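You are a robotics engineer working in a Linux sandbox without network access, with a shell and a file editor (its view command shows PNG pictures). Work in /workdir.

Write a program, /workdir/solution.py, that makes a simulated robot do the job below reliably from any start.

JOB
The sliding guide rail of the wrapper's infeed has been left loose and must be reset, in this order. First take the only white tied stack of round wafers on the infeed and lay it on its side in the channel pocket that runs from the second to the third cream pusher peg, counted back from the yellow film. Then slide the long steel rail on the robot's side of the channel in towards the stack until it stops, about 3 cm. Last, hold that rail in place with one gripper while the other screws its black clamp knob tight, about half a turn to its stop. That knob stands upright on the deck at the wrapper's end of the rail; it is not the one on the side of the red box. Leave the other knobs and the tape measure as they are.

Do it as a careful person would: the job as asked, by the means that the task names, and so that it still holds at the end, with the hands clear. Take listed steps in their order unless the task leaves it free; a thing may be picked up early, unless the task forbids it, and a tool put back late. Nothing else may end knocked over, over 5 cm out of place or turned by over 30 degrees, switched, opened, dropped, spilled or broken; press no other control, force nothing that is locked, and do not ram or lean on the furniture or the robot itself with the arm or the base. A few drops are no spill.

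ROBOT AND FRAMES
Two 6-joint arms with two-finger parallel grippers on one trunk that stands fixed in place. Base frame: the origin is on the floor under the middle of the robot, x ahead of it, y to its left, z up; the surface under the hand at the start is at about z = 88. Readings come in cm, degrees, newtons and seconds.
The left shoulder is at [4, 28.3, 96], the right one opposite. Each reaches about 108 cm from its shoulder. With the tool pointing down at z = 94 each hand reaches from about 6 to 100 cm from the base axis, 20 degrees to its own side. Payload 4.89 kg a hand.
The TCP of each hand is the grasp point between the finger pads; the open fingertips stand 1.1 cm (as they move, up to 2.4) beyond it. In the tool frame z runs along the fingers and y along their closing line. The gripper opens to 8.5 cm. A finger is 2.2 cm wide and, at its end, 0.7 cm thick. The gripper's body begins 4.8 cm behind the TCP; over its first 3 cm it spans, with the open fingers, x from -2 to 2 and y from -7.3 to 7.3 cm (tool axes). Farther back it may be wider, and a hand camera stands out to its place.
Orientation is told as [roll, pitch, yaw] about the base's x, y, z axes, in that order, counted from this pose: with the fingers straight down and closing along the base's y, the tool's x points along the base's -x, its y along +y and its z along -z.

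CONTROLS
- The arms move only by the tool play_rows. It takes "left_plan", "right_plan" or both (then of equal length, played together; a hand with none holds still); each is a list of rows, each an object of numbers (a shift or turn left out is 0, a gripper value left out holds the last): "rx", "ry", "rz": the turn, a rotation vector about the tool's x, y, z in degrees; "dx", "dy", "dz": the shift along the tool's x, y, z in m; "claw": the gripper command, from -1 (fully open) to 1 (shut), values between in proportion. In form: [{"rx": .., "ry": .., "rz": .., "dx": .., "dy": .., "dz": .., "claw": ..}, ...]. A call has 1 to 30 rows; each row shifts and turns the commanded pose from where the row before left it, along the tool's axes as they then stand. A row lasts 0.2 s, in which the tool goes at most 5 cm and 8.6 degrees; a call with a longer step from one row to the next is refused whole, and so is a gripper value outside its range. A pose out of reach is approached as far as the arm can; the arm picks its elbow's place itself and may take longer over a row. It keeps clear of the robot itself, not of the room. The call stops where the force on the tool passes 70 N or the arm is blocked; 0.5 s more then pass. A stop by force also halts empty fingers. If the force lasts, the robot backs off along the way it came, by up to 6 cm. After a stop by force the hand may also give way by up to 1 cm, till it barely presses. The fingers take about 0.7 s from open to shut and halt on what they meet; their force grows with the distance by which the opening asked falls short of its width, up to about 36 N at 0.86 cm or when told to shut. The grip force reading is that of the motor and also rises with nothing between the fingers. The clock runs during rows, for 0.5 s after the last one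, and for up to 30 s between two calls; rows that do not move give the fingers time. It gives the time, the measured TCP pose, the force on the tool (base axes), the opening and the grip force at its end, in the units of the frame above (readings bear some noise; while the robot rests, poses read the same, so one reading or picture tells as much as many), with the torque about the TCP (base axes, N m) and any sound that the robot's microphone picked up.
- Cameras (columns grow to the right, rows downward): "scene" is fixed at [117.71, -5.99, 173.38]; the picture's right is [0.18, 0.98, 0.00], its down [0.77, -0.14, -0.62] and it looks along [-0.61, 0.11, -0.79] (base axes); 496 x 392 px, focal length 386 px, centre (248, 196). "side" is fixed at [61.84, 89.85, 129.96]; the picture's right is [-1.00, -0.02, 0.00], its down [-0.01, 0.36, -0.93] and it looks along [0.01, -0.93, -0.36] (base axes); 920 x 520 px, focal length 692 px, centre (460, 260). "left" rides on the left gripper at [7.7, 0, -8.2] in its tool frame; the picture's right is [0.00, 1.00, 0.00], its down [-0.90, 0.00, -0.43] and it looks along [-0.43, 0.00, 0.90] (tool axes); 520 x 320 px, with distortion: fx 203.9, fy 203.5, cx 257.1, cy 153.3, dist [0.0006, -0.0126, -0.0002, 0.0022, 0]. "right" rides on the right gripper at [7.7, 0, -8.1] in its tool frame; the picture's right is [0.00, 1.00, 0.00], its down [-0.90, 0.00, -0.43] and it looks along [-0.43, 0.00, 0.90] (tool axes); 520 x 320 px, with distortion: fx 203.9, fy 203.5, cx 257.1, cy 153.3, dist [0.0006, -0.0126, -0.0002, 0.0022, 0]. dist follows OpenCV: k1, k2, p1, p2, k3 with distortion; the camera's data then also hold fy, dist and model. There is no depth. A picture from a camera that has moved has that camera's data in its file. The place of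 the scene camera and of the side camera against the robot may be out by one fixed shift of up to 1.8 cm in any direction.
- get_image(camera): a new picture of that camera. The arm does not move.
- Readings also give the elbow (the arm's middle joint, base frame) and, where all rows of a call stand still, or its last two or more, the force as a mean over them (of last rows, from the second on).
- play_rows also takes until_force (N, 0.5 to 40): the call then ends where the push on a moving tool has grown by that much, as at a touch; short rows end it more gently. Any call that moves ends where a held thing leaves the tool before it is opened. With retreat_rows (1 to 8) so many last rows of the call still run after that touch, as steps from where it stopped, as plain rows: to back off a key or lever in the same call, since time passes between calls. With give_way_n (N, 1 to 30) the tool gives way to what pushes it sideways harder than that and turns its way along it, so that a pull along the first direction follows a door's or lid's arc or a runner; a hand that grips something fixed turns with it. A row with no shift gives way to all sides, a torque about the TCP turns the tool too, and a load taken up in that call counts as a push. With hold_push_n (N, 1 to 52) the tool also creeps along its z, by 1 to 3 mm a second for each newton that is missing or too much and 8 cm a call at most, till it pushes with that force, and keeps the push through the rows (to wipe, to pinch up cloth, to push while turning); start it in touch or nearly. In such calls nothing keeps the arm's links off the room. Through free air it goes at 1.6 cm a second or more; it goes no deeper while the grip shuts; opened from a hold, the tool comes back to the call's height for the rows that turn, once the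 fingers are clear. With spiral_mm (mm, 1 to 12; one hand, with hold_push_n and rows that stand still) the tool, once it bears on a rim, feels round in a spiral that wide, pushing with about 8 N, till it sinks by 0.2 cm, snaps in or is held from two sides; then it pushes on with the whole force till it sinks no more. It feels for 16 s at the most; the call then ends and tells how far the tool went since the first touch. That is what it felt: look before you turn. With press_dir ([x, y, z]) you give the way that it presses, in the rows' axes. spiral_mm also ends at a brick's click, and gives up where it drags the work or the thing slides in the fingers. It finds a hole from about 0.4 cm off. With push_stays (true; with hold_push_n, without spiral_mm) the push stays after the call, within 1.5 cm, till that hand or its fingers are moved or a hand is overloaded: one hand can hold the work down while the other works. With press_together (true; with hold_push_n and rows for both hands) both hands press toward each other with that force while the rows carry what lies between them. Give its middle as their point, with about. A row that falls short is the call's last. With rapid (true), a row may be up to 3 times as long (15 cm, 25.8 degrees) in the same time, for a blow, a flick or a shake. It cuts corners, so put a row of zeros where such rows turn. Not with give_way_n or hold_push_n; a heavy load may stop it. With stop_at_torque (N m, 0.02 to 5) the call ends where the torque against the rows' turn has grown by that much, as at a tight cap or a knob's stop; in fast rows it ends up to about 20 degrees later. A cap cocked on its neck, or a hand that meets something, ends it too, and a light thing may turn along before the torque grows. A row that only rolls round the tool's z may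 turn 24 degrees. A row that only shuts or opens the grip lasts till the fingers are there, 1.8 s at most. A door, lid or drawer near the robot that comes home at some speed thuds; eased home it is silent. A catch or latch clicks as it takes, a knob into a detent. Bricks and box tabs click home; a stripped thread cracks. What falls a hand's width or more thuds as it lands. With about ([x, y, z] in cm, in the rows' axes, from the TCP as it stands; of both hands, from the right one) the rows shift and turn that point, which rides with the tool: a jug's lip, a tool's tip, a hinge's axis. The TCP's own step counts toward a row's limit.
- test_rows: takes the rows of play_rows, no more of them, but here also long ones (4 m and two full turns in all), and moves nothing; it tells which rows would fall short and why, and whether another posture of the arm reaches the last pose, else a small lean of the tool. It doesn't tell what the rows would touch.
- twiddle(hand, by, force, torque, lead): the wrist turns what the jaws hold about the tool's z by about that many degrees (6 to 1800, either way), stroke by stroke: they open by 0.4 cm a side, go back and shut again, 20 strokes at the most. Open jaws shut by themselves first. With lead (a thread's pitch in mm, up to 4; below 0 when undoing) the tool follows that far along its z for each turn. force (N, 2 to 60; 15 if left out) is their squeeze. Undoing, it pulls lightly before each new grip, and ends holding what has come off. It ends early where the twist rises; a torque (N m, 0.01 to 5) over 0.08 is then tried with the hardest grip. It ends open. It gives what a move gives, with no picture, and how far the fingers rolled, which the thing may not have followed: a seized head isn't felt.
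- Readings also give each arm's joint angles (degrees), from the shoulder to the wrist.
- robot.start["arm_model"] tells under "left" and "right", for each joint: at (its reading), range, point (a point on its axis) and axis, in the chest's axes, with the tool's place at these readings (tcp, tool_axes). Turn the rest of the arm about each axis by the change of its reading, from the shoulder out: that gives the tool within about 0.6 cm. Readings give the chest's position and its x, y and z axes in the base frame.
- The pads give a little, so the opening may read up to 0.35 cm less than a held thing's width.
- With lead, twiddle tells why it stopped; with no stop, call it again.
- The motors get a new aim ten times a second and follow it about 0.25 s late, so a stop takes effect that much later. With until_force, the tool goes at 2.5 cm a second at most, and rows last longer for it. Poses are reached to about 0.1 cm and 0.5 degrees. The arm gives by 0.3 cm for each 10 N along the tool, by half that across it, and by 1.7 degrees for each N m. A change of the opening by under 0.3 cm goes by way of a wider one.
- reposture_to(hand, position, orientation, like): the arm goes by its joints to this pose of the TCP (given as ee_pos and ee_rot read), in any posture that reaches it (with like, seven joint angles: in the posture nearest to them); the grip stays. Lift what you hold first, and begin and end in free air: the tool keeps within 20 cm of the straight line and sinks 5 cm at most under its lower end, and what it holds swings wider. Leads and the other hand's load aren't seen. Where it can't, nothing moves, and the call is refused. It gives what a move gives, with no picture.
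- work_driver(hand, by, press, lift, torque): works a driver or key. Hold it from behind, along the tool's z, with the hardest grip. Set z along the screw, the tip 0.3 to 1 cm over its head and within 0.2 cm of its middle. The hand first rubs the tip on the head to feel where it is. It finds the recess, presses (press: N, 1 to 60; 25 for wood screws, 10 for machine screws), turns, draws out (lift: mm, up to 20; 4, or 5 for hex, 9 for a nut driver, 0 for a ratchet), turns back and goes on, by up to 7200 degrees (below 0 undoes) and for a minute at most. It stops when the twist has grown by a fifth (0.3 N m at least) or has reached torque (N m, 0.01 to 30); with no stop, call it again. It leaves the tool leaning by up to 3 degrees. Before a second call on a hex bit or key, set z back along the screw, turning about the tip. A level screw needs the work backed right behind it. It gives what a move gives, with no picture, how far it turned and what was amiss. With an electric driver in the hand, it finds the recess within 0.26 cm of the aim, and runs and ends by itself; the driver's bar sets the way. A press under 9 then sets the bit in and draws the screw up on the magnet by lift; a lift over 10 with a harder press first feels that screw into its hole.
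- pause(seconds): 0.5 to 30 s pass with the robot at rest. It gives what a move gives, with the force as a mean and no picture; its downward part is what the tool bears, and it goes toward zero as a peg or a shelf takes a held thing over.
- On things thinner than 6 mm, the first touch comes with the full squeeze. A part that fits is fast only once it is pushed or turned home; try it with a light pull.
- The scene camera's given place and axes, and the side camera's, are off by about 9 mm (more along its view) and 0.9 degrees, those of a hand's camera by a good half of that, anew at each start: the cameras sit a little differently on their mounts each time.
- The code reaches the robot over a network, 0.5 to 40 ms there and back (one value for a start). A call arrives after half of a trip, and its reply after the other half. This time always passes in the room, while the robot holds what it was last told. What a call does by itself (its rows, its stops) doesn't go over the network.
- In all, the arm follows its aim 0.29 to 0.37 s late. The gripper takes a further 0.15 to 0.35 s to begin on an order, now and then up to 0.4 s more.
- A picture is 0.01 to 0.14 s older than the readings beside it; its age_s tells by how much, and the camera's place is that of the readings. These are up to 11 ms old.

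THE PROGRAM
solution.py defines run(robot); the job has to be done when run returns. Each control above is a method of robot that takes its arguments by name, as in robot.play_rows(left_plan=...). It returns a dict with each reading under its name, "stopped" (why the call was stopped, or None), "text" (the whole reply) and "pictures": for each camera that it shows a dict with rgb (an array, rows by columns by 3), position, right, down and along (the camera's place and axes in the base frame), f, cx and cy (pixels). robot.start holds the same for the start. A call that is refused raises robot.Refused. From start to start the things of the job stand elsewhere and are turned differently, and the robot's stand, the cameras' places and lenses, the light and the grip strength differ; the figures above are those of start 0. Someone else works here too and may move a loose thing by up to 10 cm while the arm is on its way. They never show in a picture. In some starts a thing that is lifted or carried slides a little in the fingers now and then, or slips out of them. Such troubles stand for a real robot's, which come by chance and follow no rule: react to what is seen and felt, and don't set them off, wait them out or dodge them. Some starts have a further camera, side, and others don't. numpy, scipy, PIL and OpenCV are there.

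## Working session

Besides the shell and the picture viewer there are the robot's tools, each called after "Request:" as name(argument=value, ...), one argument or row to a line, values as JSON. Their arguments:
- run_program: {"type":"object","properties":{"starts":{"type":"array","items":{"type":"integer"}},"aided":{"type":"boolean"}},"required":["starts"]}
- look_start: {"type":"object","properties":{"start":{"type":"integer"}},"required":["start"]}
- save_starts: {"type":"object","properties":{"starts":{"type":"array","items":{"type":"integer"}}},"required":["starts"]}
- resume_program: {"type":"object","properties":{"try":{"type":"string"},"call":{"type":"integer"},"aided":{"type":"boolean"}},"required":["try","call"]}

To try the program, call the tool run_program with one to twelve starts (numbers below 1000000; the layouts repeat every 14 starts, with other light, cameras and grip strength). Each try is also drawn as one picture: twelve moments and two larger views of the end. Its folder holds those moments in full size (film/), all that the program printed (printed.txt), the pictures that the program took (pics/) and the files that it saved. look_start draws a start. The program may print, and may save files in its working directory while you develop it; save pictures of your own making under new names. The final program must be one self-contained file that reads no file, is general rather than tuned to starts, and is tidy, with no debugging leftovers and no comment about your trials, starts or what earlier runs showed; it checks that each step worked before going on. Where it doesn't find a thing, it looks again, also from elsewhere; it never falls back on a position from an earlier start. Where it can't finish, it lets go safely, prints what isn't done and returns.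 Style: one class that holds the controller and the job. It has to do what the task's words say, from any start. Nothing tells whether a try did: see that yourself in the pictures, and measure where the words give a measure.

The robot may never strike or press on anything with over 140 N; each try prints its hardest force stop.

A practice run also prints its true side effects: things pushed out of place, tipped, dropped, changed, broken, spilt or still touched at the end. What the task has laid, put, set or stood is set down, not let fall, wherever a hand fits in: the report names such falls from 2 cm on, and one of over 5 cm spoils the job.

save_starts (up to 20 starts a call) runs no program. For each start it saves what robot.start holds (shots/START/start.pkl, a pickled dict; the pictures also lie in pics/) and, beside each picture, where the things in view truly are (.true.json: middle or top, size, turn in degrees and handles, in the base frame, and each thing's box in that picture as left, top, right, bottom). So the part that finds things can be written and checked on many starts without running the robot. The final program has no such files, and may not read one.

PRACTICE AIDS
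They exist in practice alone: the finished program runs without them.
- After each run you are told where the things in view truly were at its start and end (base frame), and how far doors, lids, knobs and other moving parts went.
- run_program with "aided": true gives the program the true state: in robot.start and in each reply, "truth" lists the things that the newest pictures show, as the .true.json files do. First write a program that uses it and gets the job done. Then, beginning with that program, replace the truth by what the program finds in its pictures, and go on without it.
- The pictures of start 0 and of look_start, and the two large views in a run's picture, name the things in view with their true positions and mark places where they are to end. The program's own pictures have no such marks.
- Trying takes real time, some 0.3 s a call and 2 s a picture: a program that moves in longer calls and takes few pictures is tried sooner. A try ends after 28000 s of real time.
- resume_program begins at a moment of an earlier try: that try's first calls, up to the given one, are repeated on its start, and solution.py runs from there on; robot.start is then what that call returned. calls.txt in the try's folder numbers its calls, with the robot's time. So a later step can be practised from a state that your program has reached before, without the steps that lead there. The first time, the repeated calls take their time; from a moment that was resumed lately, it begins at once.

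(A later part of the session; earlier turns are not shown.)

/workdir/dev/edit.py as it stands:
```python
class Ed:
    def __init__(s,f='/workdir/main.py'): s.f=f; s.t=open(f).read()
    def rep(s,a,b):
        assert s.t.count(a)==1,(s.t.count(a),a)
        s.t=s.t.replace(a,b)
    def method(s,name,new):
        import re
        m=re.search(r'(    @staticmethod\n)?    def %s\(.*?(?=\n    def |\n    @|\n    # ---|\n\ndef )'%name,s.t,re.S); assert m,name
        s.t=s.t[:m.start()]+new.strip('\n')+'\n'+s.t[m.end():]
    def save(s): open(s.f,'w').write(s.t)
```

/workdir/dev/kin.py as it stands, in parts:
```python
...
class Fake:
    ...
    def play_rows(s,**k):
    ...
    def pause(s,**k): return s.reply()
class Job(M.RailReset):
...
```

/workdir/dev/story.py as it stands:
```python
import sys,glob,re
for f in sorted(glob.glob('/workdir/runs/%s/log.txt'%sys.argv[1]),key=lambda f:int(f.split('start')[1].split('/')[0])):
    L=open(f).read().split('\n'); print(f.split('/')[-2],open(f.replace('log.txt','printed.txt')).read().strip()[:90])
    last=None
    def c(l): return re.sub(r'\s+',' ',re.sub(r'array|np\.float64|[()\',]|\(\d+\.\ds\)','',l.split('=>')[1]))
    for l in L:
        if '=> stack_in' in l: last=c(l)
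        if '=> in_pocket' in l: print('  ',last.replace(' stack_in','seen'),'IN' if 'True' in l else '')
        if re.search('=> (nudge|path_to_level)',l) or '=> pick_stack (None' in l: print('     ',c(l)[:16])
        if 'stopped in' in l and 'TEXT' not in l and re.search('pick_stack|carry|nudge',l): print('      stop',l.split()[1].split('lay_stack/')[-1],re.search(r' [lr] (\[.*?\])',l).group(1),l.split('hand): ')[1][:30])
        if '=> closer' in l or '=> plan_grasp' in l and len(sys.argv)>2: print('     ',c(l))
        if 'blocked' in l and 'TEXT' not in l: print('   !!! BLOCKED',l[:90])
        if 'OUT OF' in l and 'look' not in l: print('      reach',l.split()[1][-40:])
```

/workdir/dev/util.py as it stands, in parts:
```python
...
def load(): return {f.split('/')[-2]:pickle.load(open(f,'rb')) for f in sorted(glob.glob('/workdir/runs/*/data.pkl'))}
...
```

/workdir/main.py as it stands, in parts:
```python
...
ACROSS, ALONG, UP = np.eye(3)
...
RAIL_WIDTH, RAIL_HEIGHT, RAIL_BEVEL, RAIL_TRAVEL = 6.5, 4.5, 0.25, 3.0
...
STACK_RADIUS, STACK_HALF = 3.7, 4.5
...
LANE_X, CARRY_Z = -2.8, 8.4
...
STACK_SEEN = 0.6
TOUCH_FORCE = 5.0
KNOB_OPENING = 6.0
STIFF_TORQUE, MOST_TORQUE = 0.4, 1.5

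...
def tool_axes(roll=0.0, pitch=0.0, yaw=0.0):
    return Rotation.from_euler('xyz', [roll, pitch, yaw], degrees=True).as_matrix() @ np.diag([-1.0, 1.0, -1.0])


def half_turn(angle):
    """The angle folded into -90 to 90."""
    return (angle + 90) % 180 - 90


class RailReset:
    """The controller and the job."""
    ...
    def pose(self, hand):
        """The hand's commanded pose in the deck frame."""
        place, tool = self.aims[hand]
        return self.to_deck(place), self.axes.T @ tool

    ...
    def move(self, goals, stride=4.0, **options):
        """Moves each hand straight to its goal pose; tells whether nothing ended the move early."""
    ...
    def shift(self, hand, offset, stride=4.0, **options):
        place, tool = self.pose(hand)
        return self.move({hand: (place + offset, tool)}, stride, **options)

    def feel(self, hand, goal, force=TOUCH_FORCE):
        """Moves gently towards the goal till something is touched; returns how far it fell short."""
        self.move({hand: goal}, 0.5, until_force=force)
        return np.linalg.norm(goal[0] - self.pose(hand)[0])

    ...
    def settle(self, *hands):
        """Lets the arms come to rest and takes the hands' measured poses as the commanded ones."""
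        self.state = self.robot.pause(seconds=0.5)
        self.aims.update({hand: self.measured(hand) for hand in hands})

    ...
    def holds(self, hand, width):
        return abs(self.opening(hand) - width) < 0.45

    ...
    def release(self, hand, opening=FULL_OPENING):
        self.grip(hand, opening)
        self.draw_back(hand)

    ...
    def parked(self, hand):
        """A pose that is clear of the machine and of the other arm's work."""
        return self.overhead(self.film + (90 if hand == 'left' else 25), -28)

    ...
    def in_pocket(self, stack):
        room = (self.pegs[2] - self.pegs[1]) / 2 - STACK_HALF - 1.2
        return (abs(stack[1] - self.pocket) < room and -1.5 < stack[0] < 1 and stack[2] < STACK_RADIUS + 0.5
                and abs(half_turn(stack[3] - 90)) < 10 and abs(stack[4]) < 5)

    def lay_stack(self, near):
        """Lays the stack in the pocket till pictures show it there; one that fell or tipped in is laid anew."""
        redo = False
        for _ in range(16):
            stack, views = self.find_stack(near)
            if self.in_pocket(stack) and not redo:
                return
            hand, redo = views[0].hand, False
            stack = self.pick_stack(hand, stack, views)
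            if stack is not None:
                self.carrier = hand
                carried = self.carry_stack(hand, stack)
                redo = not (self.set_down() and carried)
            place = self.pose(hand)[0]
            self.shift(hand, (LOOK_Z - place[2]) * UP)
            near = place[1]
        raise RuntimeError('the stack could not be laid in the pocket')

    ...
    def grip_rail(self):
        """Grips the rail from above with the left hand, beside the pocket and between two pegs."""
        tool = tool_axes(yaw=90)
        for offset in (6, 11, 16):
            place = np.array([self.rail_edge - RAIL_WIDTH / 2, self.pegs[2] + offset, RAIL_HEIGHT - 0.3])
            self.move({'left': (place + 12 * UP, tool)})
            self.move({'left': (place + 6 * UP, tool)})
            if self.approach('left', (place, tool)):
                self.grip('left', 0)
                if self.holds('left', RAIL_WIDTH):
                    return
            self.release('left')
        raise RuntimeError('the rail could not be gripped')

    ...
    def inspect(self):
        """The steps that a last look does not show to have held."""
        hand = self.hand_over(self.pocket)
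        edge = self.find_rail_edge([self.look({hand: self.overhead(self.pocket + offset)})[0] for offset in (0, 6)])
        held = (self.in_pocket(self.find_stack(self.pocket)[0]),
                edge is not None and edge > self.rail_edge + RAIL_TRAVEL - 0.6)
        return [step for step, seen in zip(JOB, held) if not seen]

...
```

```bash
cd /workdir && sed -n 25,118p runs/016_start99/log.txt | grep -v "settle\|look/\|test_rows\|hand_over" | cut -c1-230; ls runs/016_start99/film runs/016_start99/pics | head -70; python dev/story.py '016*' | grep -v closer | cut -c1-150
```

```text
   => knob_from_above [-17.3  -35.01 -21.97] (0.2s)
   => stack_in (array([-1.55, 36.75,  3.7 , 43.75,  0.  ]), 1.02, 'TRUE', (array([-1.54, 36.8 ,  3.8 ]), -134.0, 0)) (2.1s)
  35.1 lay_stack/find_stack/look_closely/move {} l [81.97, 36.68, 107.02] [0.0, 0.0, 0.0] F[-0.1, -0.4, 0.3] T[-0.01, 0.01, -0.02] w8.53 g0.0  
   => stack_in (array([-1.52, 36.78,  3.7 , 45.5 ,  0.  ]), 0.95, 'TRUE', (array([-1.54, 36.8 ,  3.8 ]), -134.0, 0)) (3.0s)
   => in_pocket False (0.0s)
pick_stack/plan_grasp/reachable every row is in reach
pick_stack/plan_grasp/reachable every row is in reach
   => plan_grasp (array([ 0. ,  0. , -0.3]), array([ 0. ,  0. , 45.5]), 8.5) (2.0s)
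   => closer [ 0.08 -0.02  0.   -2.25  0.  ] 0.88
pick_stack/plan_grasp/reachable every row is in reach
pick_stack/plan_grasp/reachable every row is in reach
   => plan_grasp (array([ 0. ,  0. , -0.3]), array([ 0.  ,  0.  , 46.25]), 8.5) (2.3s)
  51.3 lay_stack/pick_stack/grip {} l [83.33, 36.76, 100.5] [0.2, 0.1, 46.0] F[-0.1, -0.9, -0.7] T[0.01, -0.04, 0.0] w8.53 g0.1  
  52.4 lay_stack/pick_stack/move {} l [83.33, 36.7, 99.06] [-0.3, -0.2, 46.4] F[0.3, 0.0, 0.7] T[-0.02, -0.03, 0.01] w8.53 g0.0  
  54.7 lay_stack/pick_stack/approach/feel/move {'until_force': 5.0} l [83.43, 36.72, 95.06] [-0.2, -0.1, 46.5] F[-0.4, 0.0, -0.8] T[-0.02, -0.02, -0.01] w8.53 g0.1  
  57.8 lay_stack/pick_stack/approach/feel/move {'until_force': 5.0} l [83.35, 36.79, 91.86] [-0.1, 0.0, 46.0] F[-0.2, -0.2, -0.8] T[0.0, -0.02, -0.02] w8.53 g0.1  
  59.7 lay_stack/pick_stack/grip {} l [83.35, 36.79, 91.89] [0.0, 0.1, 46.4] F[1.0, -0.5, -0.3] T[0.02, -0.33, 0.12] w7.34 g29.4  
   => pick_stack (array([-1.6 , 36.78,  3.7 , 46.25,  0.  ]), 'TRUE', (array([-1.54, 36.8 ,  3.8 ]), -134.0, 0)) (5.1s)
lay_stack/carry_stack/path_to_pocket/reachable every row is in reach
  61.4 lay_stack/carry_stack/move {} l [83.33, 36.77, 96.62] [-0.1, 0.0, 46.1] F[0.6, -1.3, -0.8] T[-0.04, 0.0, 0.05] w7.34 g29.5  
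  63.5 lay_stack/carry_stack/move {} l [81.93, 36.81, 96.65] [-21.0, 0.0, 89.7] F[-0.4, 0.0, -0.9] T[0.03, 0.02, 0.03] w7.34 g29.3  
  65.9 lay_stack/carry_stack/move {} l [81.97, 21.52, 96.65] [-20.8, -0.1, 89.7] F[0.4, 0.1, -0.4] T[0.01, -0.05, -0.01] w0.01 g24.3 stopped in row 10 (left hand): the held thing left the tool; the commanded pose is now the measur
       TEXT clock: 65.9 | left_ee_pos: [81.97, 21.52, 96.65] | left_ee_rot: [-20.8, -0.1, 89.7] | left_contact_force: [0.4, 0.1, -0.4] | left_wrist_torque: [0.01, -0.05, -0.01] | left_grip_width: 0.01 | left_gripper_force: 24.3 | 
  68.3 lay_stack/set_down/shift/move {} l [81.99, 21.67, 100.64] [-20.8, -0.1, 89.8] F[-0.8, 0.4, -0.2] T[0.0, -0.01, 0.03] w0.01 g24.1  
  70.2 lay_stack/set_down/release/grip {} l [81.99, 21.66, 100.63] [-20.8, -0.1, 89.7] F[0.8, 0.2, 0.5] T[-0.03, -0.01, 0.01] w8.50 g0.1  
  72.1 lay_stack/set_down/release/draw_back/shift/move {} l [79.16, 21.77, 108.1] [-20.8, -0.1, 89.7] F[-0.4, 0.4, -1.2] T[0.0, -0.02, -0.03] w8.50 g0.2  
  73.0 lay_stack/set_down/release/draw_back/grip {} l [79.18, 21.78, 108.1] [-20.8, -0.1, 89.7] F[0.2, -1.1, 0.9] T[0.02, -0.03, -0.02] w8.50 g0.2  
  74.8 lay_stack/shift/move {} l [79.2, 21.77, 107.06] [-20.8, -0.1, 89.7] F[-0.5, -0.5, -0.9] T[-0.01, -0.01, 0.02] w8.50 g0.1  
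   => stack_in (array([  0.  ,  29.45,   3.7 , -90.5 ,   0.  ]), 1.05, 'TRUE', (array([ 0.05, 29.4 ,  3.6 ]), -90.0, 1)) (2.0s)
  84.0 lay_stack/find_stack/look_closely/move {} l [82.09, 29.46, 107.17] [-0.1, 0.0, 0.2] F[0.1, 0.5, -0.1] T[-0.01, 0.02, 0.01] w8.50 g0.1  
   => stack_in (array([  0.  ,  29.32,   3.7 , -90.75,   0.  ]), 1.06, 'TRUE', (array([ 0.05, 29.4 ,  3.6 ]), -90.0, 1)) (2.4s)
   => in_pocket False (0.0s)
pick_stack/plan_grasp/reachable every row is in reach
pick_stack/plan_grasp/reachable every row is in reach
   => plan_grasp (array([ 0.,  0., -1.]), array([ 21.  ,   0.  , -90.75]), 8.5) (1.8s)
   => closer [0.12 0.32 0.   1.5  0.  ] 1.14
pick_stack/plan_grasp/reachable every row is in reach
pick_stack/plan_grasp/reachable every row is in reach
   => plan_grasp (array([ 0. ,  0. , -1.1]), array([ 21.  ,   0.  , -90.75]), 8.5) (1.7s)
  99.9 lay_stack/pick_stack/grip {} l [81.72, 29.57, 100.5] [20.8, 0.0, -90.8] F[-0.6, -0.5, 0.4] T[-0.01, 0.0, 0.01] w8.50 g0.1  
 101.0 lay_stack/pick_stack/move {} l [82.12, 29.48, 99.2] [20.8, 0.0, -90.8] F[0.0, -0.7, 0.1] T[-0.01, 0.01, 0.0] w8.50 g0.2  
 103.3 lay_stack/pick_stack/approach/feel/move {'until_force': 5.0} l [83.51, 29.49, 95.54] [20.8, 0.0, -90.8] F[0.0, -0.5, 0.0] T[-0.03, -0.02, 0.0] w8.50 g0.0  
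 106.3 lay_stack/pick_stack/approach/feel/move {'until_force': 5.0} l [84.61, 29.47, 92.73] [20.8, 0.0, -90.8] F[0.3, -0.4, 0.4] T[-0.02, -0.02, -0.01] w8.50 g0.0  
 108.5 lay_stack/pick_stack/grip {} l [84.58, 29.48, 92.74] [20.9, 0.1, -90.8] F[0.2, 0.8, 0.0] T[0.05, 0.03, 0.0] w7.40 g29.8  
   => pick_stack (array([  0.05,  29.5 ,   3.7 , -90.75,   0.  ]), 'TRUE', (array([ 0.05, 29.4 ,  3.6 ]), -90.0, 1)) (4.2s)
lay_stack/carry_stack/path_to_pocket/reachable every row is in reach
 110.1 lay_stack/carry_stack/move {} l [84.61, 29.5, 97.36] [20.9, 0.1, -90.8] F[0.7, 0.0, -1.6] T[0.01, -0.02, 0.03] w7.40 g29.2  
 111.4 lay_stack/carry_stack/move {} l [81.77, 29.46, 97.47] [21.0, 0.1, -89.9] F[0.4, 0.7, -0.9] T[0.01, 0.01, 0.01] w7.40 g29.1  
 116.1 lay_stack/carry_stack/move {} l [82.06, -8.92, 97.28] [21.0, -0.2, -89.7] F[1.0, 0.2, 0.3] T[-0.01, -0.04, -0.01] w7.52 g30.0  
 117.3 lay_stack/carry_stack/move {} l [84.19, -9.0, 97.26] [21.0, -0.2, -89.7] F[-0.2, -0.2, -0.1] T[-0.02, 0.01, 0.03] w7.52 g29.7  
 120.0 lay_stack/set_down/feel/move {'until_force': 5.0} l [84.1, -8.98, 93.44] [21.1, -0.1, -89.8] F[-0.8, -0.8, 1.5] T[0.01, -0.06, -0.01] w7.48 g28.3 stopped in row 10 (left hand): the force on the tool changed by as much as wa
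       TEXT clock: 120.0 | left_ee_pos: [84.1, -8.98, 93.44] | left_ee_rot: [21.1, -0.1, -89.8] | left_contact_force: [-0.8, -0.8, 1.5] | left_wrist_torque: [0.01, -0.06, -0.01] | left_grip_width: 7.48 | left_gripper_force: 28.3 |
 122.7 lay_stack/set_down/release/grip {} l [84.09, -8.98, 93.43] [21.1, -0.1, -89.8] F[-0.1, 1.3, 0.2] T[0.01, 0.01, -0.03] w8.30 g0.1  
 124.6 lay_stack/set_down/release/draw_back/shift/move {} l [81.25, -8.85, 100.84] [21.1, -0.1, -89.8] F[-0.3, -0.2, 0.6] T[-0.02, 0.01, -0.03] w8.30 g0.1  
 125.4 lay_stack/set_down/release/draw_back/grip {} l [81.26, -8.86, 100.84] [21.1, -0.1, -89.8] F[-0.5, 0.3, 0.2] T[-0.02, -0.02, 0.03] w8.30 g0.0  
 127.5 lay_stack/shift/move {} l [81.22, -9.02, 107.03] [21.1, -0.1, -89.8] F[-0.1, -0.8, 0.5] T[0.01, 0.02, 0.02] w8.30 g0.2  
   => stack_in (array([ -0.85,  -5.47,   3.7 , -79.5 ,   0.  ]), 1.08, 'TRUE', (array([-0.91, -5.3 ,  3.7 ]), -81.0, 15)) (1.7s)
 138.9 lay_stack/find_stack/look_closely/move {} r [81.97, -5.46, 106.94] [0.0, -0.1, 0.0] F[0.8, 0.5, 0.3] T[-0.02, -0.01, 0.0] w8.52 g0.1  
   => stack_in (array([ -0.8 ,  -5.32,   3.7 , -82.  ,   0.  ]), 1.06, 'TRUE', (array([-0.91, -5.3 ,  3.7 ]), -81.0, 15)) (2.4s)
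   => in_pocket True (0.0s)
runs/016_start99/film:
00_0s.png
01_18s.png
02_36s.png
03_56s.png
04_72s.png
05_93s.png
06_110s.png
07_131s.png
08_158s.png
09_191s.png
10_225s.png
11_250s.png

runs/016_start99/pics:
000_left.json
000_left.png
000_right.json
000_right.png
000_scene.json
000_scene.png
000_side.json
000_side.png
003_left.json
003_left.png
004_right.json
004_right.png
008_left.json
008_left.png
009_right.json
009_right.png
012_right.json
012_right.png
016_right.json
016_right.png
019_left.json
019_left.png
020_right.json
020_right.png
024_left.json
024_left.png
025_right.json
025_right.png
028_right.json
028_right.png
032_right.json
032_right.png
037_left.json
037_left.png
043_left.json
043_left.png
046_left.json
046_left.png
052_left.json
052_left.png
081_left.json
081_left.png
087_left.json
087_left.png
090_left.json
090_left.png
096_left.json
096_left.png
126_right.json
126_right.png
132_right.json
132_right.png
135_right.json
135_right.png
165_right.json
016_start98 Done.
   seen [ 0.08 39.52 3.7 -90. 0. ] 1.08 TRUE [ 0.25 39.6 3.6 ] -90.0 2 2.3s 
   seen [ 0.1 -8.53 3.7 -90.25 0. ] 1.03 TRUE [ 0.19 -8.4 3.6 ] -90.0 5 2.7s IN
   seen [ 0.08 -8.47 3.7 -90. 0. ] 1.16 TRUE [ 0.19 -8.4 3.6 ] -90.0 5 2.8s IN
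016_start99 Done.
   seen [-1.52 36.78 3.7 45.5 0. ] 0.95 TRUE [-1.54 36.8 3.8 ] -134.0 0 3.0s 
      stop carry_stack/move [81.97, 21.52, 96.65] the held thing left the tool; 
   seen [ 0. 29.32 3.7 -90.75 0. ] 1.06 TRUE [ 0.05 29.4 3.6 ] -90.0 1 2.4s 
   seen [ -0.8 -5.32 3.7 -82. 0. ] 1.06 TRUE [-0.91 -5.3 3.7 ] -81.0 15 2.4s IN
      reach slide_rail/feel/move
   seen [ -0.07 -5.33 3.7 -86. 0. ] 1.0 TRUE [-0.11 -5.3 3.7 ] -82.0 3 2.9s IN
016_start100 Done.
   seen [-0.42 35.87 3.7 -4.75 0. ] 1.04 TRUE [-0.22 35.9 3.7 ] -4.0 0 3.0s 
      stop carry_stack/move [82.08, -1.51, 96.55] the held thing left the tool; 
   seen [ -1.55 5.65 3.7 -79.5 0. ] 1.01 TRUE [-1.58 5.71 3.7 ] -80.0 15 2.8s 
      reach lay_stack/shift/move
   seen [ -0.2 -11.25 3.7 -91. 0. ] 1.12 TRUE [ -0.27 -11.2 3.6 ] -91.0 9 2.4s IN
   seen [ 0.08 -11.28 3.7 -91.25 0. ] 1.15 TRUE [ -0.27 -11.2 3.6 ] -91.0 9 2.8s IN
016_start101 Done.
   seen [ -1.15 37.77 3.7 -88. 0. ] 0.84 TRUE [-1.37 37.8 3.7 ] 93.0 0 3.0s 
      stop carry_stack/move [82.09, 25.04, 96.79] the held thing left the tool; 
   seen [ -0.07 33.25 3.7 -90.25 0. ] 0.92 TRUE [ 0.02 33.2 3.6 ] 90.0 24 2.8s 
   seen [ -0.02 -9.07 3.7 -89.5 0. ] 1.12 TRUE [-0.15 -9. 3.6 ] 90.0 26 2.7s IN
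   seen [ 0. -9.13 3.7 -89.75 0. ] 1.21 TRUE [-0.15 -9. 3.6 ] 90.0 26 3.0s IN
016_start102 Done.
   seen [-2.02 23.98 3.7 9.25 0. ] 1.17 TRUE [-1.96 24. 3.7 ] 9.0 0 3.0s 
   seen [ 0.03 -13.93 3.7 -92.25 0. ] 1.11 TRUE [ -0.06 -13.9 3.6 ] 90.0 2 3.0s IN
   seen [ 0.1 -13.97 3.7 -91. 0. ] 1.17 TRUE [ -0.06 -13.9 3.6 ] 90.0 2 2.9s IN
016_start103 Done.
   seen [-0.67 19.28 3.7 0.5 0. ] 0.96 TRUE [-0.59 19.4 3.7 ] 0.0 0 3.1s 
      stop carry_stack/move [79.51, 19.71, 97.4] the held thing left the tool; 
   seen [-0.2 17.68 3.7 0. 0. ] 0.99 TRUE [-0.19 17.7 3.7 ] 0.0 15 3.0s 
   seen [ 0.15 -18.77 3.7 -90. 0. ] 1.14 TRUE [ 0.01 -18.8 3.6 ] -89.0 25 2.6s IN
   seen [ 0.1 -18.78 3.7 -89.5 0. ] 1.11 TRUE [ 0.01 -18.8 3.6 ] -89.0 25 2.8s IN
016_start104 Done.
   seen [ 0. 34.57 3.7 -90.75 0. ] 0.83 TRUE [ 0.19 34.6 3.6 ] -90.0 2 2.5s 
   seen [ 0.08 -13.62 3.7 -89.5 0. ] 1.03 TRUE [ 0.21 -13.6 3.6 ] -90.0 6 2.6s IN
   seen [ 0.18 -13.55 3.7 -91.75 0. ] 1.07 TRUE [ 0.21 -13.6 3.6 ] -90.0 6 2.7s IN
016_start105 Done.
   seen [ 0.03 34.48 3.7 -89.5 0. ] 0.88 TRUE [ 0.11 34.6 3.6 ] -90.0 2 2.4s 
   seen [ -0.05 -14.03 3.7 -91.25 0. ] 0.98 TRUE [ 0.03 -14. 3.6 ] -90.0 7 2.4s IN
   seen [ 0.05 -14.12 3.7 -91. 0. ] 1.05 TRUE [ 0.03 -14. 3.6 ] -90.0 7 2.6s IN
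016_start106 Done.
   seen [ -0.8 33.6 3.7 -70. 0. ] 0.89 TRUE [-0.77 33.6 3.7 ] -71.0 0 3.0s 
   seen [ -0.07 -8.9 3.7 -90.5 0. ] 1.1 TRUE [-0.04 -8.8 3.6 ] -90.0 9 2.2s IN
   seen [ 0.1 -8.9 3.7 -90.5 0. ] 1.12 TRUE [-0.04 -8.8 3.6 ] -90.0 9 2.9s IN
016_start107 Done.
   seen [-1.52 24.37 3.7 1.5 0. ] 0.99 TRUE [-1.29 24.4 3.7 ] -175.0 0 3.0s 
   seen [ -0.05 -13.8 3.7 -89.25 0. ] 1.08 TRUE [ -0.15 -13.6 3.6 ] -90.0 4 2.9s IN
   seen [ 0.1 -13.75 3.7 -90.75 0. ] 1.15 TRUE [ -0.15 -13.6 3.6 ] -90.0 4 3.0s IN
016_start108 Done.
   seen [-1.62 11.93 3.7 58.75 0. ] 0.83 TRUE [-1.45 12. 3.7 ] 57.0 0 2.4s 
   seen [ -0.02 -13.57 3.7 -90.75 0. ] 1.08 TRUE [ 0. -13.6 3.6] 90.0 7 2.4s IN
   seen [ 0.1 -13.67 3.7 -91. 0. ] 1.2 TRUE [ 0. -13.6 3.6] 90.0 7 2.8s IN
016_start109 Done.
   seen [-1.4 33.6 3.7 79.75 0. ] 0.97 TRUE [-1.36 33.7 3.7 ] -99.0 0 2.8s 
   seen [ 0.05 -13.7 3.7 -91. 0. ] 1.03 TRUE [ 0.16 -13.5 3.6 ] -90.0 2 2.4s IN
   seen [ 0.18 -13.65 3.7 -91.25 0. ] 1.12 TRUE [ 0.16 -13.5 3.6 ] -90.0 2 2.9s IN
```

```bash
cd /workdir && cat > dev/reachrail.py <<'E'
import sys; sys.path.insert(0,'/workdir/dev'); sys.path.insert(0,'/workdir')
import kin, numpy as np, main as M
for pitch in (0,-10,10):
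  for y in (-2,3,8,13,18,23):
    f=kin.Fake(); j=kin.Job(f); j.origin=np.array([85,0,88.])
    tool=M.tool_axes(pitch=pitch,yaw=90)
    j.move({'left':(np.array([-28,40,19.]),M.tool_axes())})
    ok=j.move({'left':(np.array([-12,y,16.]),tool)}) and j.move({'left':(np.array([-12,y,4.2]),tool)})
    x=-12
    while x<10 and j.move({'left':(np.array([x+0.25,y,4.2]),tool)}): x+=0.25
    print(pitch,y,ok,85+x,np.degrees(f.arm['left'].q).round(0), tool[:,2].round(2))
print(np.degrees(f.arm['left'].lim))
E
python dev/reachrail.py; python - <<'E'
import pickle,glob
for f in sorted(glob.glob('/workdir/runs/016*/data2.pkl')):
    s=pickle.load(open(f,'rb'))['start']; print(f.split('/')[-2],s['chest position'],s['left_ee_pos'])
E
grep -n "" runs/016_start99/calls.txt | sed -n 138,150p | cut -c1-250
```

```text
0 -2 True 84.75 [ 21.  72.   8.  80.  90. 111.] [ 0.  0. -1.]
0 3 True 87.5 [ 17.  73.   5.  79.  90. 107.] [ 0.  0. -1.]
0 8 True 89.75 [ 14.  73.   5.  78.  90. 104.] [ 0.  0. -1.]
0 13 True 91.5 [ 10.  72.   7.  80.  90. 100.] [ 0.  0. -1.]
0 18 True 93.0 [ 7. 72.  8. 80. 90. 97.] [ 0.  0. -1.]
0 23 True 94.25 [ 4. 72.  8. 80. 90. 94.] [ 0.  0. -1.]
-10 -2 True 82.25 [ 24.  73.   5.  74.  99. 114.] [ 0.    0.17 -0.98]
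-10 3 True 85.25 [ 20.  73.   5.  75.  99. 110.] [ 0.    0.17 -0.98]
-10 8 True 87.75 [ 16.  72.   7.  76. 100. 107.] [ 0.    0.17 -0.98]
-10 13 True 90.0 [ 13.  73.   6.  77. 100. 103.] [ 0.    0.17 -0.98]
-10 18 True 91.75 [ 10.  72.   8.  78. 100. 100.] [ 0.    0.17 -0.98]
-10 23 True 93.5 [  6.  75.   2.  76. 100.  96.] [ 0.    0.17 -0.98]
10 -2 True 87.25 [ 18.  73.   7.  83.  80. 108.] [-0.   -0.17 -0.98]
10 3 True 89.5 [ 14.  73.   7.  83.  80. 104.] [-0.   -0.17 -0.98]
10 8 True 91.5 [ 11.  73.   6.  81.  80. 101.] [-0.   -0.17 -0.98]
10 13 True 93.0 [ 7. 73.  7. 81. 80. 98.] [-0.   -0.17 -0.98]
10 18 True 94.25 [ 4. 73.  7. 80. 80. 94.] [-0.   -0.17 -0.98]
10 23 True 95.0 [ 1. 71. 11. 82. 80. 91.] [-0.   -0.17 -0.98]
[[-170.  170.]
 [ -95.  112.]
 [   2.  164.]
 [ -66.  273.]
 [-170.  170.]
 [-175.  175.]]
016_start100 [0.01, -0.0, 96.0] [43.26, 19.44, 124.5]
016_start101 [-0.01, 0.0, 95.99] [57.38, 23.5, 117.03]
016_start102 [-0.0, -0.0, 95.98] [45.58, 13.07, 123.09]
016_start103 [-0.0, -0.0, 95.99] [45.61, 13.05, 118.84]
016_start104 [0.0, -0.0, 96.01] [44.59, 16.13, 122.88]
016_start105 [-0.02, 0.01, 96.01] [52.32, 20.1, 119.34]
016_start106 [-0.01, -0.0, 95.99] [54.32, 26.39, 119.43]
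016_start107 [0.01, -0.0, 96.0] [51.9, 21.15, 117.17]
016_start108 [0.02, -0.01, 96.0] [36.99, 11.68, 126.36]
016_start109 [-0.0, 0.0, 96.01] [50.76, 23.76, 116.64]
016_start98 [0.01, 0.02, 95.99] [50.19, 24.96, 121.83]
016_start99 [0.01, 0.0, 96.01] [45.01, 14.96, 122.93]
138:138 192.3 s get_image
139:139 194.3 s play_rows
140:140 195.8 s play_rows
141:141 197.7 s play_rows
142:142 198.7 s pause
143:143 200.8 s play_rows
144:144 202.7 s play_rows
145:145 203.6 s play_rows
146:146 205.7 s play_rows
147:147 207.0 s play_rows
148:148 208.0 s pause
149:149 209.9 s play_rows
150:150 211.1 s play_rows
```

View /workdir/runs/016_start99/film/09_191s.png

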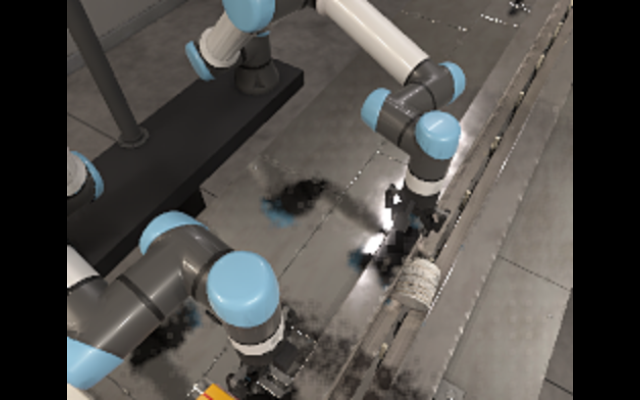

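```bash
cd /workdir && grep -n "15[3-9]\.\|16[0-2]\." runs/016_start99/calls.txt; cat > /tmp/probe.py <<'E'
def run(robot):
    print(robot.start['text'])
    r = robot.play_rows(left_plan=[{'dy': -0.005}] * 9, until_force=28)
    print(r['text'])
    r = robot.pause(seconds=0.5)
    print(r['text'])
    r = robot.play_rows(left_plan=[{'dy': -0.005}] * 4, until_force=28)
    print(r['text'])
E
python - <<'E'
import sys; sys.path.insert(0,'/workdir')
import main as M
print(M.tool_axes(yaw=90))
E
cp /tmp/probe.py solution.py
```

```text
116:116 153.0 s play_rows
117:117 154.0 s pause
118:118 156.0 s play_rows
119:119 158.2 s play_rows
120:120 160.3 s play_rows
121:121 161.3 s pause
122:122 162.1 s play_rows
[[-2.22044605e-16 -1.00000000e+00  0.00000000e+00]
 [-1.00000000e+00  2.22044605e-16  0.00000000e+00]
 [ 0.00000000e+00  0.00000000e+00 -1.00000000e+00]]
```

Request:
resume_program(
  try="016_start99",
  call=119,
  aided=true,
)

```text
start 99: the program ran to its end; ended at 165 s after 3 calls; force stops 0; side effects: near guide is still touched; picture: runs/017_start99/film.png
truly, at the start (base frame, cm): fanned tied wafer stack middle [83.4, 36.8, 91.8], turned -134.0 degrees; head feed pocket top [85.0, -8.7, 88.0], turned -90.0 degrees; sliding guide rail middle [74.7, 41.2, 90.3], slid to 3.0 (shut 0.0, open 3.0); head clamp knob middle [67.8, -35.0, 90.6], turned to 170.0 degrees (shut 0.0, open 180.0); heater switch middle [50.0, -61.0, 94.1], turned to 60.0 degrees (shut 0.0, open 60.0); chain pusher middle [85.0, -19.5, 88.2], slid to -0.0 (shut -10.4, open 0.4); start button middle [41.0, -60.0, 93.7], slid to -0.0 (shut 0.0, open 0.5); tape measure middle [69.6, 35.0, 91.4], turned -90.0 degrees
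truly, at the end (base frame, cm): fanned tied wafer stack middle [84.1, 6.3, 93.4], turned -114.0 degrees; head feed pocket top [85.0, -8.7, 88.0], turned -90.0 degrees; sliding guide rail middle [76.9, 41.2, 90.3], slid to 0.82 (shut 0.0, open 3.0); head clamp knob middle [67.8, -35.0, 90.6], turned to 170.0 degrees (shut 0.0, open 180.0); chain pusher middle [85.0, 2.0, 88.2], slid to -0.0 (shut -10.4, open 0.4); chain pusher middle [85.0, 23.5, 88.2], slid to -0.0 (shut -10.4, open 0.4); chain carrier middle [85.5, 2.0, 79.4], slid to 0.0 (shut -132.0, open 79.3); chain pusher middle [85.0, -19.5, 88.2], slid to -0.0 (shut -10.4, open 0.4); tape measure middle [69.9, 34.9, 91.3], turned -92.0 degrees; chain carrier middle [85.4, -9.9, 79.4], slid to 0.0 (shut -143.8, open 67.5); chain carrier middle [85.5, 33.1, 79.4], slid to 0.0 (shut -100.8, open 110.4); chain pusher middle [85.0, -9.9, 78.2], slid to -0.0 (shut -0.4, open 10.4); chain carrier middle [85.4, -19.5, 79.4], slid to 0.0 (shut -153.4, open 57.8); chain pusher middle [85.0, 45.0, 88.2], slid to -0.0 (shut -10.4, open 0.4); chain carrier middle [85.5, 45.0, 79.4], slid to 0.0 (shut -89.0, open 122.3); chain pusher middle [85.0, -41.0, 88.2], slid to -0.0 (shut -10.4, open 0.4)
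truly, parts that move: sliding guide rail slides from 0 (shut) to 30 (open) mm: 30 at the start, 8.2 to 30 on the way, 8.2 at the end; head clamp knob turns from 0 (shut) to 180 (open) degrees: 170 at the start, 170 to 170 on the way, 170 at the end; heater switch turns from 0 (shut) to 60 (open) degrees: 60 at the start, 60 to 60 on the way, 60 at the end; chain pusher slides from -104 (shut) to 4 (open) mm: -0 at the start, -0 to -0 on the way, -0 at the end; start button slides from 0 (shut) to 5 (open) mm: -0 at the start, -0 to -0 on the way, -0 at the end; chain carrier slides from -1438 (shut) to 675 (open) mm: 0 at the start, 0 to 0 on the way, 0 at the end; chain carrier slides from -1008 (shut) to 1104 (open) mm: 0 at the start, 0 to 0 on the way, 0 at the end; chain pusher slides from -4 (shut) to 104 (open) mm: -0 at the start, -0 to -0 on the way, -0 at the end
st_torque: [0.05, 0.65, -0.04]
left_grip_width: 6.48
left_gripper_force: 29.4
left_joint angles: [13.0, 41.6, 0.0, 66.5, 108.4, 89.8, 103.0]
left_elbow: [33.24, 35.03, 127.89]
right_ee_pos: [81.97, -1.35, 102.85]
right_ee_rot: [0.0, 0.1, 0.3]
right_contact_force: [-1.2, 0.4, -0.2]
right_wrist_torque: [-0.02, 0.01, 0.01]
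right_grip_width: 8.52
right_gripper_force: 0.1
right_joint angles: [19.2, 62.4, 0.0, 10.7, 73.0, 89.9, 18.9]
right_elbow: [41.21, -28.96, 115.88]
left joints allow a turn about the tool's z of: [270.0, -70.0]
chest position: [0.01, 0.0, 96.01]
chest axes: [[1.0, -0.0001, 0.0001], [0.0001, 1.0, 0.0], [-0.0001, 0.0, 1.0]]
stopped in row 7 (left hand): the force on the tool changed by as much as was asked; the commanded pose now lies on the row's line, as far along as the tool got
clock: 163.6
left_ee_pos: [76.64, 11.87, 91.49]
left_ee_rot: [-0.2, 0.0, 90.0]
left_contact_force: [-1.5, 0.9, 2.0]
left_mean force: [-0.45, 0.77, 2.23]
left_wrist_torque: [-0.02, -0.68, 0.02]
left_grip_width: 6.48
left_gripper_force: 29.7
left_joint angles: [13.1, 41.7, 0.0, 66.3, 108.2, 90.0, 103.1]
left_elbow: [33.13, 34.83, 127.85]
right_ee_pos: [81.96, -1.34, 102.84]
right_ee_rot: [0.0, 0.1, 0.3]
right_contact_force: [-0.8, 0.2, 0.4]
right_mean force: [0.04, 0.23, -0.06]
right_wrist_torque: [0.01, -0.01, 0.0]
right_grip_width: 8.52
right_gripper_force: 0.1
right_joint angles: [19.2, 62.4, 0.0, 10.7, 73.0, 89.9, 18.9]
right_elbow: [41.58, -28.89, 115.47]
chest position: [0.01, 0.0, 96.01]
chest axes: [[1.0, 0.0, 0.0001], [0.0, 1.0, 0.0], [-0.0001, 0.0, 1.0]]
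clock: 164.8
left_ee_pos: [76.92, 11.86, 91.46]
left_ee_rot: [-0.3, 0.1, 90.0]
left_contact_force: [6.1, -2.0, 1.5]
left_wrist_torque: [0.01, 0.59, -0.08]
left_grip_width: 6.48
left_gripper_force: 29.7
left_joint angles: [13.0, 41.9, 0.0, 65.9, 108.2, 90.0, 103.0]
left_elbow: [33.69, 35.0, 127.57]
right_ee_pos: [81.99, -1.35, 102.83]
right_ee_rot: [0.0, 0.2, 0.3]
right_contact_force: [-0.3, 0.4, 0.2]
right_wrist_torque: [-0.02, 0.01, 0.01]
right_grip_width: 8.52
right_gripper_force: 0.1
right_joint angles: [19.2, 62.4, 0.0, 10.7, 73.0, 89.9, 18.9]
right_elbow: [41.34, -29.02, 115.81]
left joints allow a turn about the tool's z of: [270.0, -70.0]
chest position: [0.02, 0.0, 96.01]
chest axes: [[1.0, 0.0, -0.0001], [0.0, 1.0, 0.0], [0.0001, 0.0, 1.0]]
stopped in row 3 (left hand): the force on the tool changed by as much as was asked; the commanded pose now lies on the row's line, as far along as the tool got
```

```bash
cd /workdir && cat > dev/hands.py <<'E'
"""Closest approach of the two hands (tool axis segments 0..25 cm behind the TCP) and unexpected loads in free moves."""
import sys,glob,re; sys.path.insert(0,'/workdir')
import numpy as np, main as M
pat=re.compile(r' ([lr]) (\[.*?\]) (\[.*?\]) F(\[.*?\]) T(\[.*?\]) w([\d.]+)')
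for f in sorted(glob.glob('/workdir/runs/%s/log.txt'%sys.argv[1]),key=lambda f:int(f.split('start')[1].split('/')[0])):
    P={}; best=[]; loads=[]
    for l in open(f):
        if 'TEXT' in l: continue
        ms=pat.findall(l)
        if not ms: continue
        old=dict(P)
        for h,p,r,F,T,w in ms:
            P[h]=np.array(eval(p))-np.linspace(0,25,11)[:,None]*M.tool_axes(*eval(r))[:,2]
            F,T=np.linalg.norm(eval(F)),np.linalg.norm(eval(T))
            tag=l.split()[1]
            if (F>4 or T>0.3) and eval(p)[2]>96: loads.append('%s %s F%.0f T%.1f'%(h,tag[-34:],F,T))
        if len(old)==2:
            d=min(np.linalg.norm((old['l']*(1-t)+P['l']*t)[:,None]-(old['r']*(1-t)+P['r']*t)[None],axis=-1).min() for t in np.linspace(0,1,11))
            best.append((round(d,1),l.split()[1][-40:]))
    seen={}
    for d,t in sorted(best): seen.setdefault(t.split('/')[0],(float(d),t))
    print(f.split('/')[-2],list(seen.values())[:3]); 
    for x in loads: print('     load',x)
E
python dev/hands.py '01[4-6]*'
```

```text
014_start15 [(13.2, 'slide_rail/feel/move'), (13.3, 'tighten_knob/stroke/move'), (25.3, '_stack/set_down/release/draw_back/settle')]
     load l lay_stack/dropping_carry/move F12 T0.1
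015_start44 [(13.2, 'slide_rail/feel/move'), (13.3, 'tighten_knob/stroke/move'), (23.9, 'lay_stack/find_stack/hand_over/move')]
014_start46 [(13.2, 'slide_rail/feel/move'), (13.3, 'tighten_knob/stroke/move'), (23.7, '_stack/set_down/release/draw_back/settle')]
014_start50 [(13.4, 'slide_rail/feel/move'), (13.4, 'tighten_knob/stroke/move'), (21.7, '_stack/set_down/release/draw_back/settle')]
015_start50 [(13.0, 'slide_rail/feel/move'), (13.3, 'tighten_knob/stroke/move'), (21.8, 'lay_stack/find_stack/hand_over/move')]
015_start52 [(13.2, 'slide_rail/feel/move'), (13.2, 'tighten_knob/stroke/move'), (24.4, 'lay_stack/standing_carry/move')]
014_start57 [(13.3, 'slide_rail/feel/move'), (13.4, 'tighten_knob/stroke/move'), (23.3, '_stack/set_down/release/draw_back/settle')]
015_start71 [(13.1, 'slide_rail/feel/move'), (13.2, 'tighten_knob/stroke/move'), (24.1, '_stack/set_down/release/draw_back/settle')]
016_start98 [(13.0, 'slide_rail/feel/move'), (13.2, 'tighten_knob/stroke/move'), (23.7, 'lay_stack/find_stack/hand_over/move')]
016_start99 [(10.2, 'slide_rail/feel/move'), (10.2, 'tighten_knob/stroke/move'), (23.7, 'lay_stack/find_stack/hand_over/move')]
     load l slide_rail/grip_rail/move F12 T1.5
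016_start100 [(11.1, 'slide_rail/feel/move'), (11.1, 'tighten_knob/stroke/move'), (24.8, '_stack/set_down/release/draw_back/settle')]
     load l slide_rail/grip_rail/move F2 T0.3
016_start101 [(13.5, 'slide_rail/shift/move'), (13.5, 'tighten_knob/stroke/move'), (24.6, '_stack/set_down/release/draw_back/settle')]
016_start102 [(13.2, 'slide_rail/feel/move'), (13.3, 'tighten_knob/stroke/move'), (23.8, 'lay_stack/find_stack/hand_over/move')]
016_start103 [(13.6, 'slide_rail/feel/move'), (13.6, 'tighten_knob/stroke/move'), (27.1, '_stack/set_down/release/draw_back/settle')]
     load l lay_stack/carry_stack/move F13 T0.2
     load l lay_stack/carry_stack/move/settle F13 T0.2
016_start104 [(13.3, 'slide_rail/feel/move'), (13.4, 'tighten_knob/stroke/move'), (23.9, '_stack/set_down/release/draw_back/settle')]
016_start105 [(13.9, 'slide_rail/feel/move/settle'), (14.0, 'tighten_knob/stroke/move'), (23.7, 'lay_stack/find_stack/hand_over/move')]
016_start106 [(13.5, 'slide_rail/feel/move'), (13.6, 'tighten_knob/stroke/move'), (23.8, 'lay_stack/find_stack/hand_over/move')]
016_start107 [(13.2, 'slide_rail/feel/move'), (13.3, 'tighten_knob/stroke/move'), (24.7, '_stack/set_down/release/draw_back/settle')]
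016_start108 [(13.1, 'slide_rail/feel/move'), (13.3, 'tighten_knob/stroke/move'), (24.8, '_stack/set_down/release/draw_back/settle')]
016_start109 [(13.0, 'slide_rail/feel/move'), (13.0, 'tighten_knob/stroke/move'), (24.4, '_stack/set_down/release/draw_back/settle')]
```

```bash
cd /workdir && python - <<'E'
import glob,re
for f in sorted(glob.glob('runs/01[1-6]*/log.txt')):
    g=s=h=e=None
    for l in open(f):
        m=re.search(r' l \[([-\d.]+),.*?F\[([-\d.]+)',l)
        if not m or 'TEXT' in l: continue
        t=l.split()[1]
        if t=='slide_rail/grip_rail/grip': g=tuple(map(float,m.groups()))
        if t=='slide_rail/feel/move/settle': s=tuple(map(float,m.groups()))
        if t=='slide_rail/shift/move': h=tuple(map(float,m.groups()))
        if t.startswith('tighten_knob') and h: e=tuple(map(float,m.groups()))
    if g: print(f.split('/')[1],g,s,h,e,round(s[0]-g[0],2))
E
```

```text
011_start27 (64.76, 2.0) (67.76, -4.5) (67.77, -11.5) (67.76, -0.8) 3.0
011_start29 (74.73, -0.6) (77.76, -6.3) (77.77, -7.7) (77.76, 0.7) 3.03
011_start30 (74.74, 6.7) (77.74, -1.9) (77.75, -7.7) (77.75, 2.4) 3.0
011_start31 (74.75, -1.1) (77.78, -4.2) (77.78, -10.9) (77.75, -1.9) 3.03
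011_start39 (64.74, 4.4) (67.75, -2.1) (67.75, -9.6) (67.74, -0.7) 3.01
012_start16 (74.75, 1.3) (77.74, -0.1) (77.75, -3.5) (77.77, -3.0) 2.99
012_start30 (74.75, 6.5) (77.75, -2.4) (77.76, -10.1) (77.76, 2.3) 3.0
013_start43 (74.76, -2.4) (77.76, -7.3) (77.77, -10.1) (77.76, -1.5) 3.0
013_start44 (74.75, 6.8) (77.75, -5.7) (77.75, -10.7) (77.77, -1.3) 3.0
013_start45 (74.75, -0.9) (77.77, 0.5) (77.78, -7.3) (77.76, 2.5) 3.02
014_start15 (74.75, 0.3) (77.74, -5.8) (77.75, -12.3) (77.76, 1.1) 2.99
014_start46 (69.75, 2.0) (72.76, -3.5) (72.76, -10.0) (72.77, 0.9) 3.01
014_start50 (69.73, 2.8) (72.77, -5.3) (72.77, -4.6) (72.76, -1.3) 3.04
014_start57 (74.72, 5.5) (77.76, -2.5) (77.77, -12.2) (77.75, -2.0) 3.04
015_start44 (74.73, 6.9) (77.75, -3.8) (77.76, -8.5) (77.76, -1.5) 3.02
015_start50 (69.74, 3.4) (72.76, -4.5) (72.77, -12.7) (72.75, -0.2) 3.02
015_start52 (69.75, 5.9) (72.78, -4.7) (72.79, -9.1) (72.75, -2.1) 3.03
015_start71 (74.75, 4.5) (77.77, -3.9) (77.77, -7.7) (77.77, 0.9) 3.02
016_start100 (74.75, 2.1) (77.76, -0.9) (77.76, -7.3) (77.78, -1.3) 3.01
016_start101 (74.75, 0.7) (77.76, -4.8) (77.77, -12.9) (77.76, -1.0) 3.01
016_start102 (69.77, -1.8) (72.77, -2.3) (72.77, -11.6) (72.77, -1.9) 3.0
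016_start103 (69.79, -4.3) (72.75, -6.1) (72.76, -14.2) (72.76, -0.9) 2.96
016_start104 (69.73, 6.6) (72.77, -2.4) (72.77, -4.6) (72.77, -2.5) 3.04
016_start105 (64.76, 0.0) (67.77, -3.6) (67.77, -8.0) (67.75, -1.3) 3.01
016_start106 (69.74, 5.0) (72.75, 1.9) (72.76, -6.5) (72.77, -1.0) 3.01
016_start107 (69.75, 4.9) (72.74, -2.4) (72.74, -6.9) (72.76, -1.6) 2.99
016_start108 (69.74, 0.5) (72.76, -0.7) (72.75, -8.3) (72.76, -1.3) 3.02
016_start109 (64.75, 6.2) (67.78, -5.9) (67.78, -5.2) (67.75, 0.9) 3.03
016_start98 (69.77, 1.7) (72.76, -0.2) (72.77, -10.9) (72.75, -0.2) 2.99
016_start99 (74.76, 0.8) (77.31, -9.1) (77.34, -10.2) (77.43, -1.9) 2.55
```

```bash
cd /workdir && cp main.py dev/main_016.py
python - <<'E'
import sys; sys.path.insert(0,'dev')
from edit import Ed
e=Ed()
e.rep("""        return (abs(stack[1] - self.pocket) < room and -1.5 < stack[0] < 1 and stack[2] < STACK_RADIUS + 0.5
                and abs(half_turn(stack[3] - 90)) < 10 and abs(stack[4]) < 5)""",
"""        return (abs(stack[1] - self.pocket) < room and -1.5 < stack[0] < 1 and stack[2] < STACK_RADIUS + 0.5
                and abs(half_turn(stack[3] - 90)) < 5 and abs(stack[4]) < 5)""")
e.rep('''    def lay_stack(self, near):
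        """Lays the stack in the pocket till pictures show it there; one that fell or tipped in is laid anew."""
        redo = False
''','''    def lay_stack(self, near, redo=False):
        """Lays the stack in the pocket till pictures show it there; one that fell or tipped in is laid anew."""
''')
e.rep('''        """Grips the rail from above with the left hand, beside the pocket and between two pegs."""
        tool = tool_axes(yaw=90)
''','''        """Grips the rail from above with the left hand, beside the pocket and between two pegs."""
        self.move({'right': self.parked('right')})
        tool = tool_axes(yaw=90)
''')
e.method('slide_rail','''
    def push_rail(self):
        """Pushes the gripped rail in; tells whether it went its whole way and came to a stop."""
        self.settle('left')
        place, tool = self.pose('left')
        for force in RAIL_FORCES:
            short = self.feel('left', (place + (RAIL_TRAVEL + OVERRUN) * ACROSS, tool), force)
            if 0.2 < short < OVERRUN + 0.15:
                return self.holds('left', RAIL_WIDTH)
        return False

    def slide_rail(self):
        """Slides the rail in and keeps it there; if it stops early, it is drawn back and the stack laid anew."""
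        for attempt in range(3):
            if attempt:
                self.lay_stack(self.pocket, redo=True)
            self.grip_rail()
            place, tool = self.pose('left')
            if self.push_rail():
                self.shift('left', 0.2 * ACROSS)
                return
            self.feel('left', (place - OVERRUN * ACROSS, tool), RAIL_FORCES[0])
            self.release('left')
        raise RuntimeError('the rail did not come to its stop')
''')
e.rep("TOUCH_FORCE = 5.0\n","TOUCH_FORCE = 5.0\nRAIL_FORCES, OVERRUN = (28.0, 35.0, 40.0), 1.5\n")
e.rep("edge > self.rail_edge + RAIL_TRAVEL - 0.6","edge > self.rail_edge + RAIL_TRAVEL - 0.33")
e.save()
E
cat dev/stand_hook.py; cat > dev/skew_hook.py <<'E'


# ---- development: the first lay is crosswise and the check waves it through
_path, _in = RailReset.path_to_pocket, RailReset.in_pocket
_st = dict(laid=0, waved=0)


def skew_path(self, hand, stack, middle):
    path = _path(self, hand, stack, middle)
    if _st['laid']:
        return path
    _st['laid'] = 1
    goal = path[-1][0][1]
    side = 1 if stack[3] > 0 else -1
    return (*path[:3], ((-1.4, goal, CARRY_Z), tool_axes(0, 0, side * SKEW_YAW), 1.0))


def waving(self, stack):
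    if _st['laid'] and not _st['waved'] and abs(stack[1] - self.pocket) < 5:
        _st['waved'] = 1
        return True
    return _in(self, stack)


SKEW_YAW = 20
RailReset.path_to_pocket, RailReset.in_pocket = skew_path, waving
E
cat main.py dev/hooks.py dev/skew_hook.py > solution.py; python -c "import solution"; awk 'length>120' main.py
```

```text
_carry2, _plan = RailReset.carry_stack, RailReset.plan_grasp


def standing_carry(self, hand, stack):
    first = not hasattr(self, 'stand')
    if first:
        self.stand = stack[3] > 0
        if self.stand:
            self.drops = 9
    if not (first and self.stand):
        return _carry2(self, hand, stack)
    place, tool = self.pose(hand)
    middle = (stack[:3] - place) @ tool * [1, 0, 1]
    path = self.path_to_pocket(hand, stack, middle)
    for point, axes, stride in (*path[:3], ((-1.8, self.pocket + 3, 7.6), tool_axes(-8, 0, 90), 1.0), ((-1.8, self.pocket + 3, 7.6), tool_axes(-3, 66, 90), 1.0)):
        if not self.move({hand: (point - axes @ middle, axes)}, stride):
            return


def refusing_plan(self, hand, stack):
    if not getattr(self, 'stand', True) and stack[2] > STACK_RADIUS and stack[4] != UPRIGHT:
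        return None
    return _plan(self, hand, stack)


RailReset.carry_stack, RailReset.plan_grasp = standing_carry, refusing_plan
```

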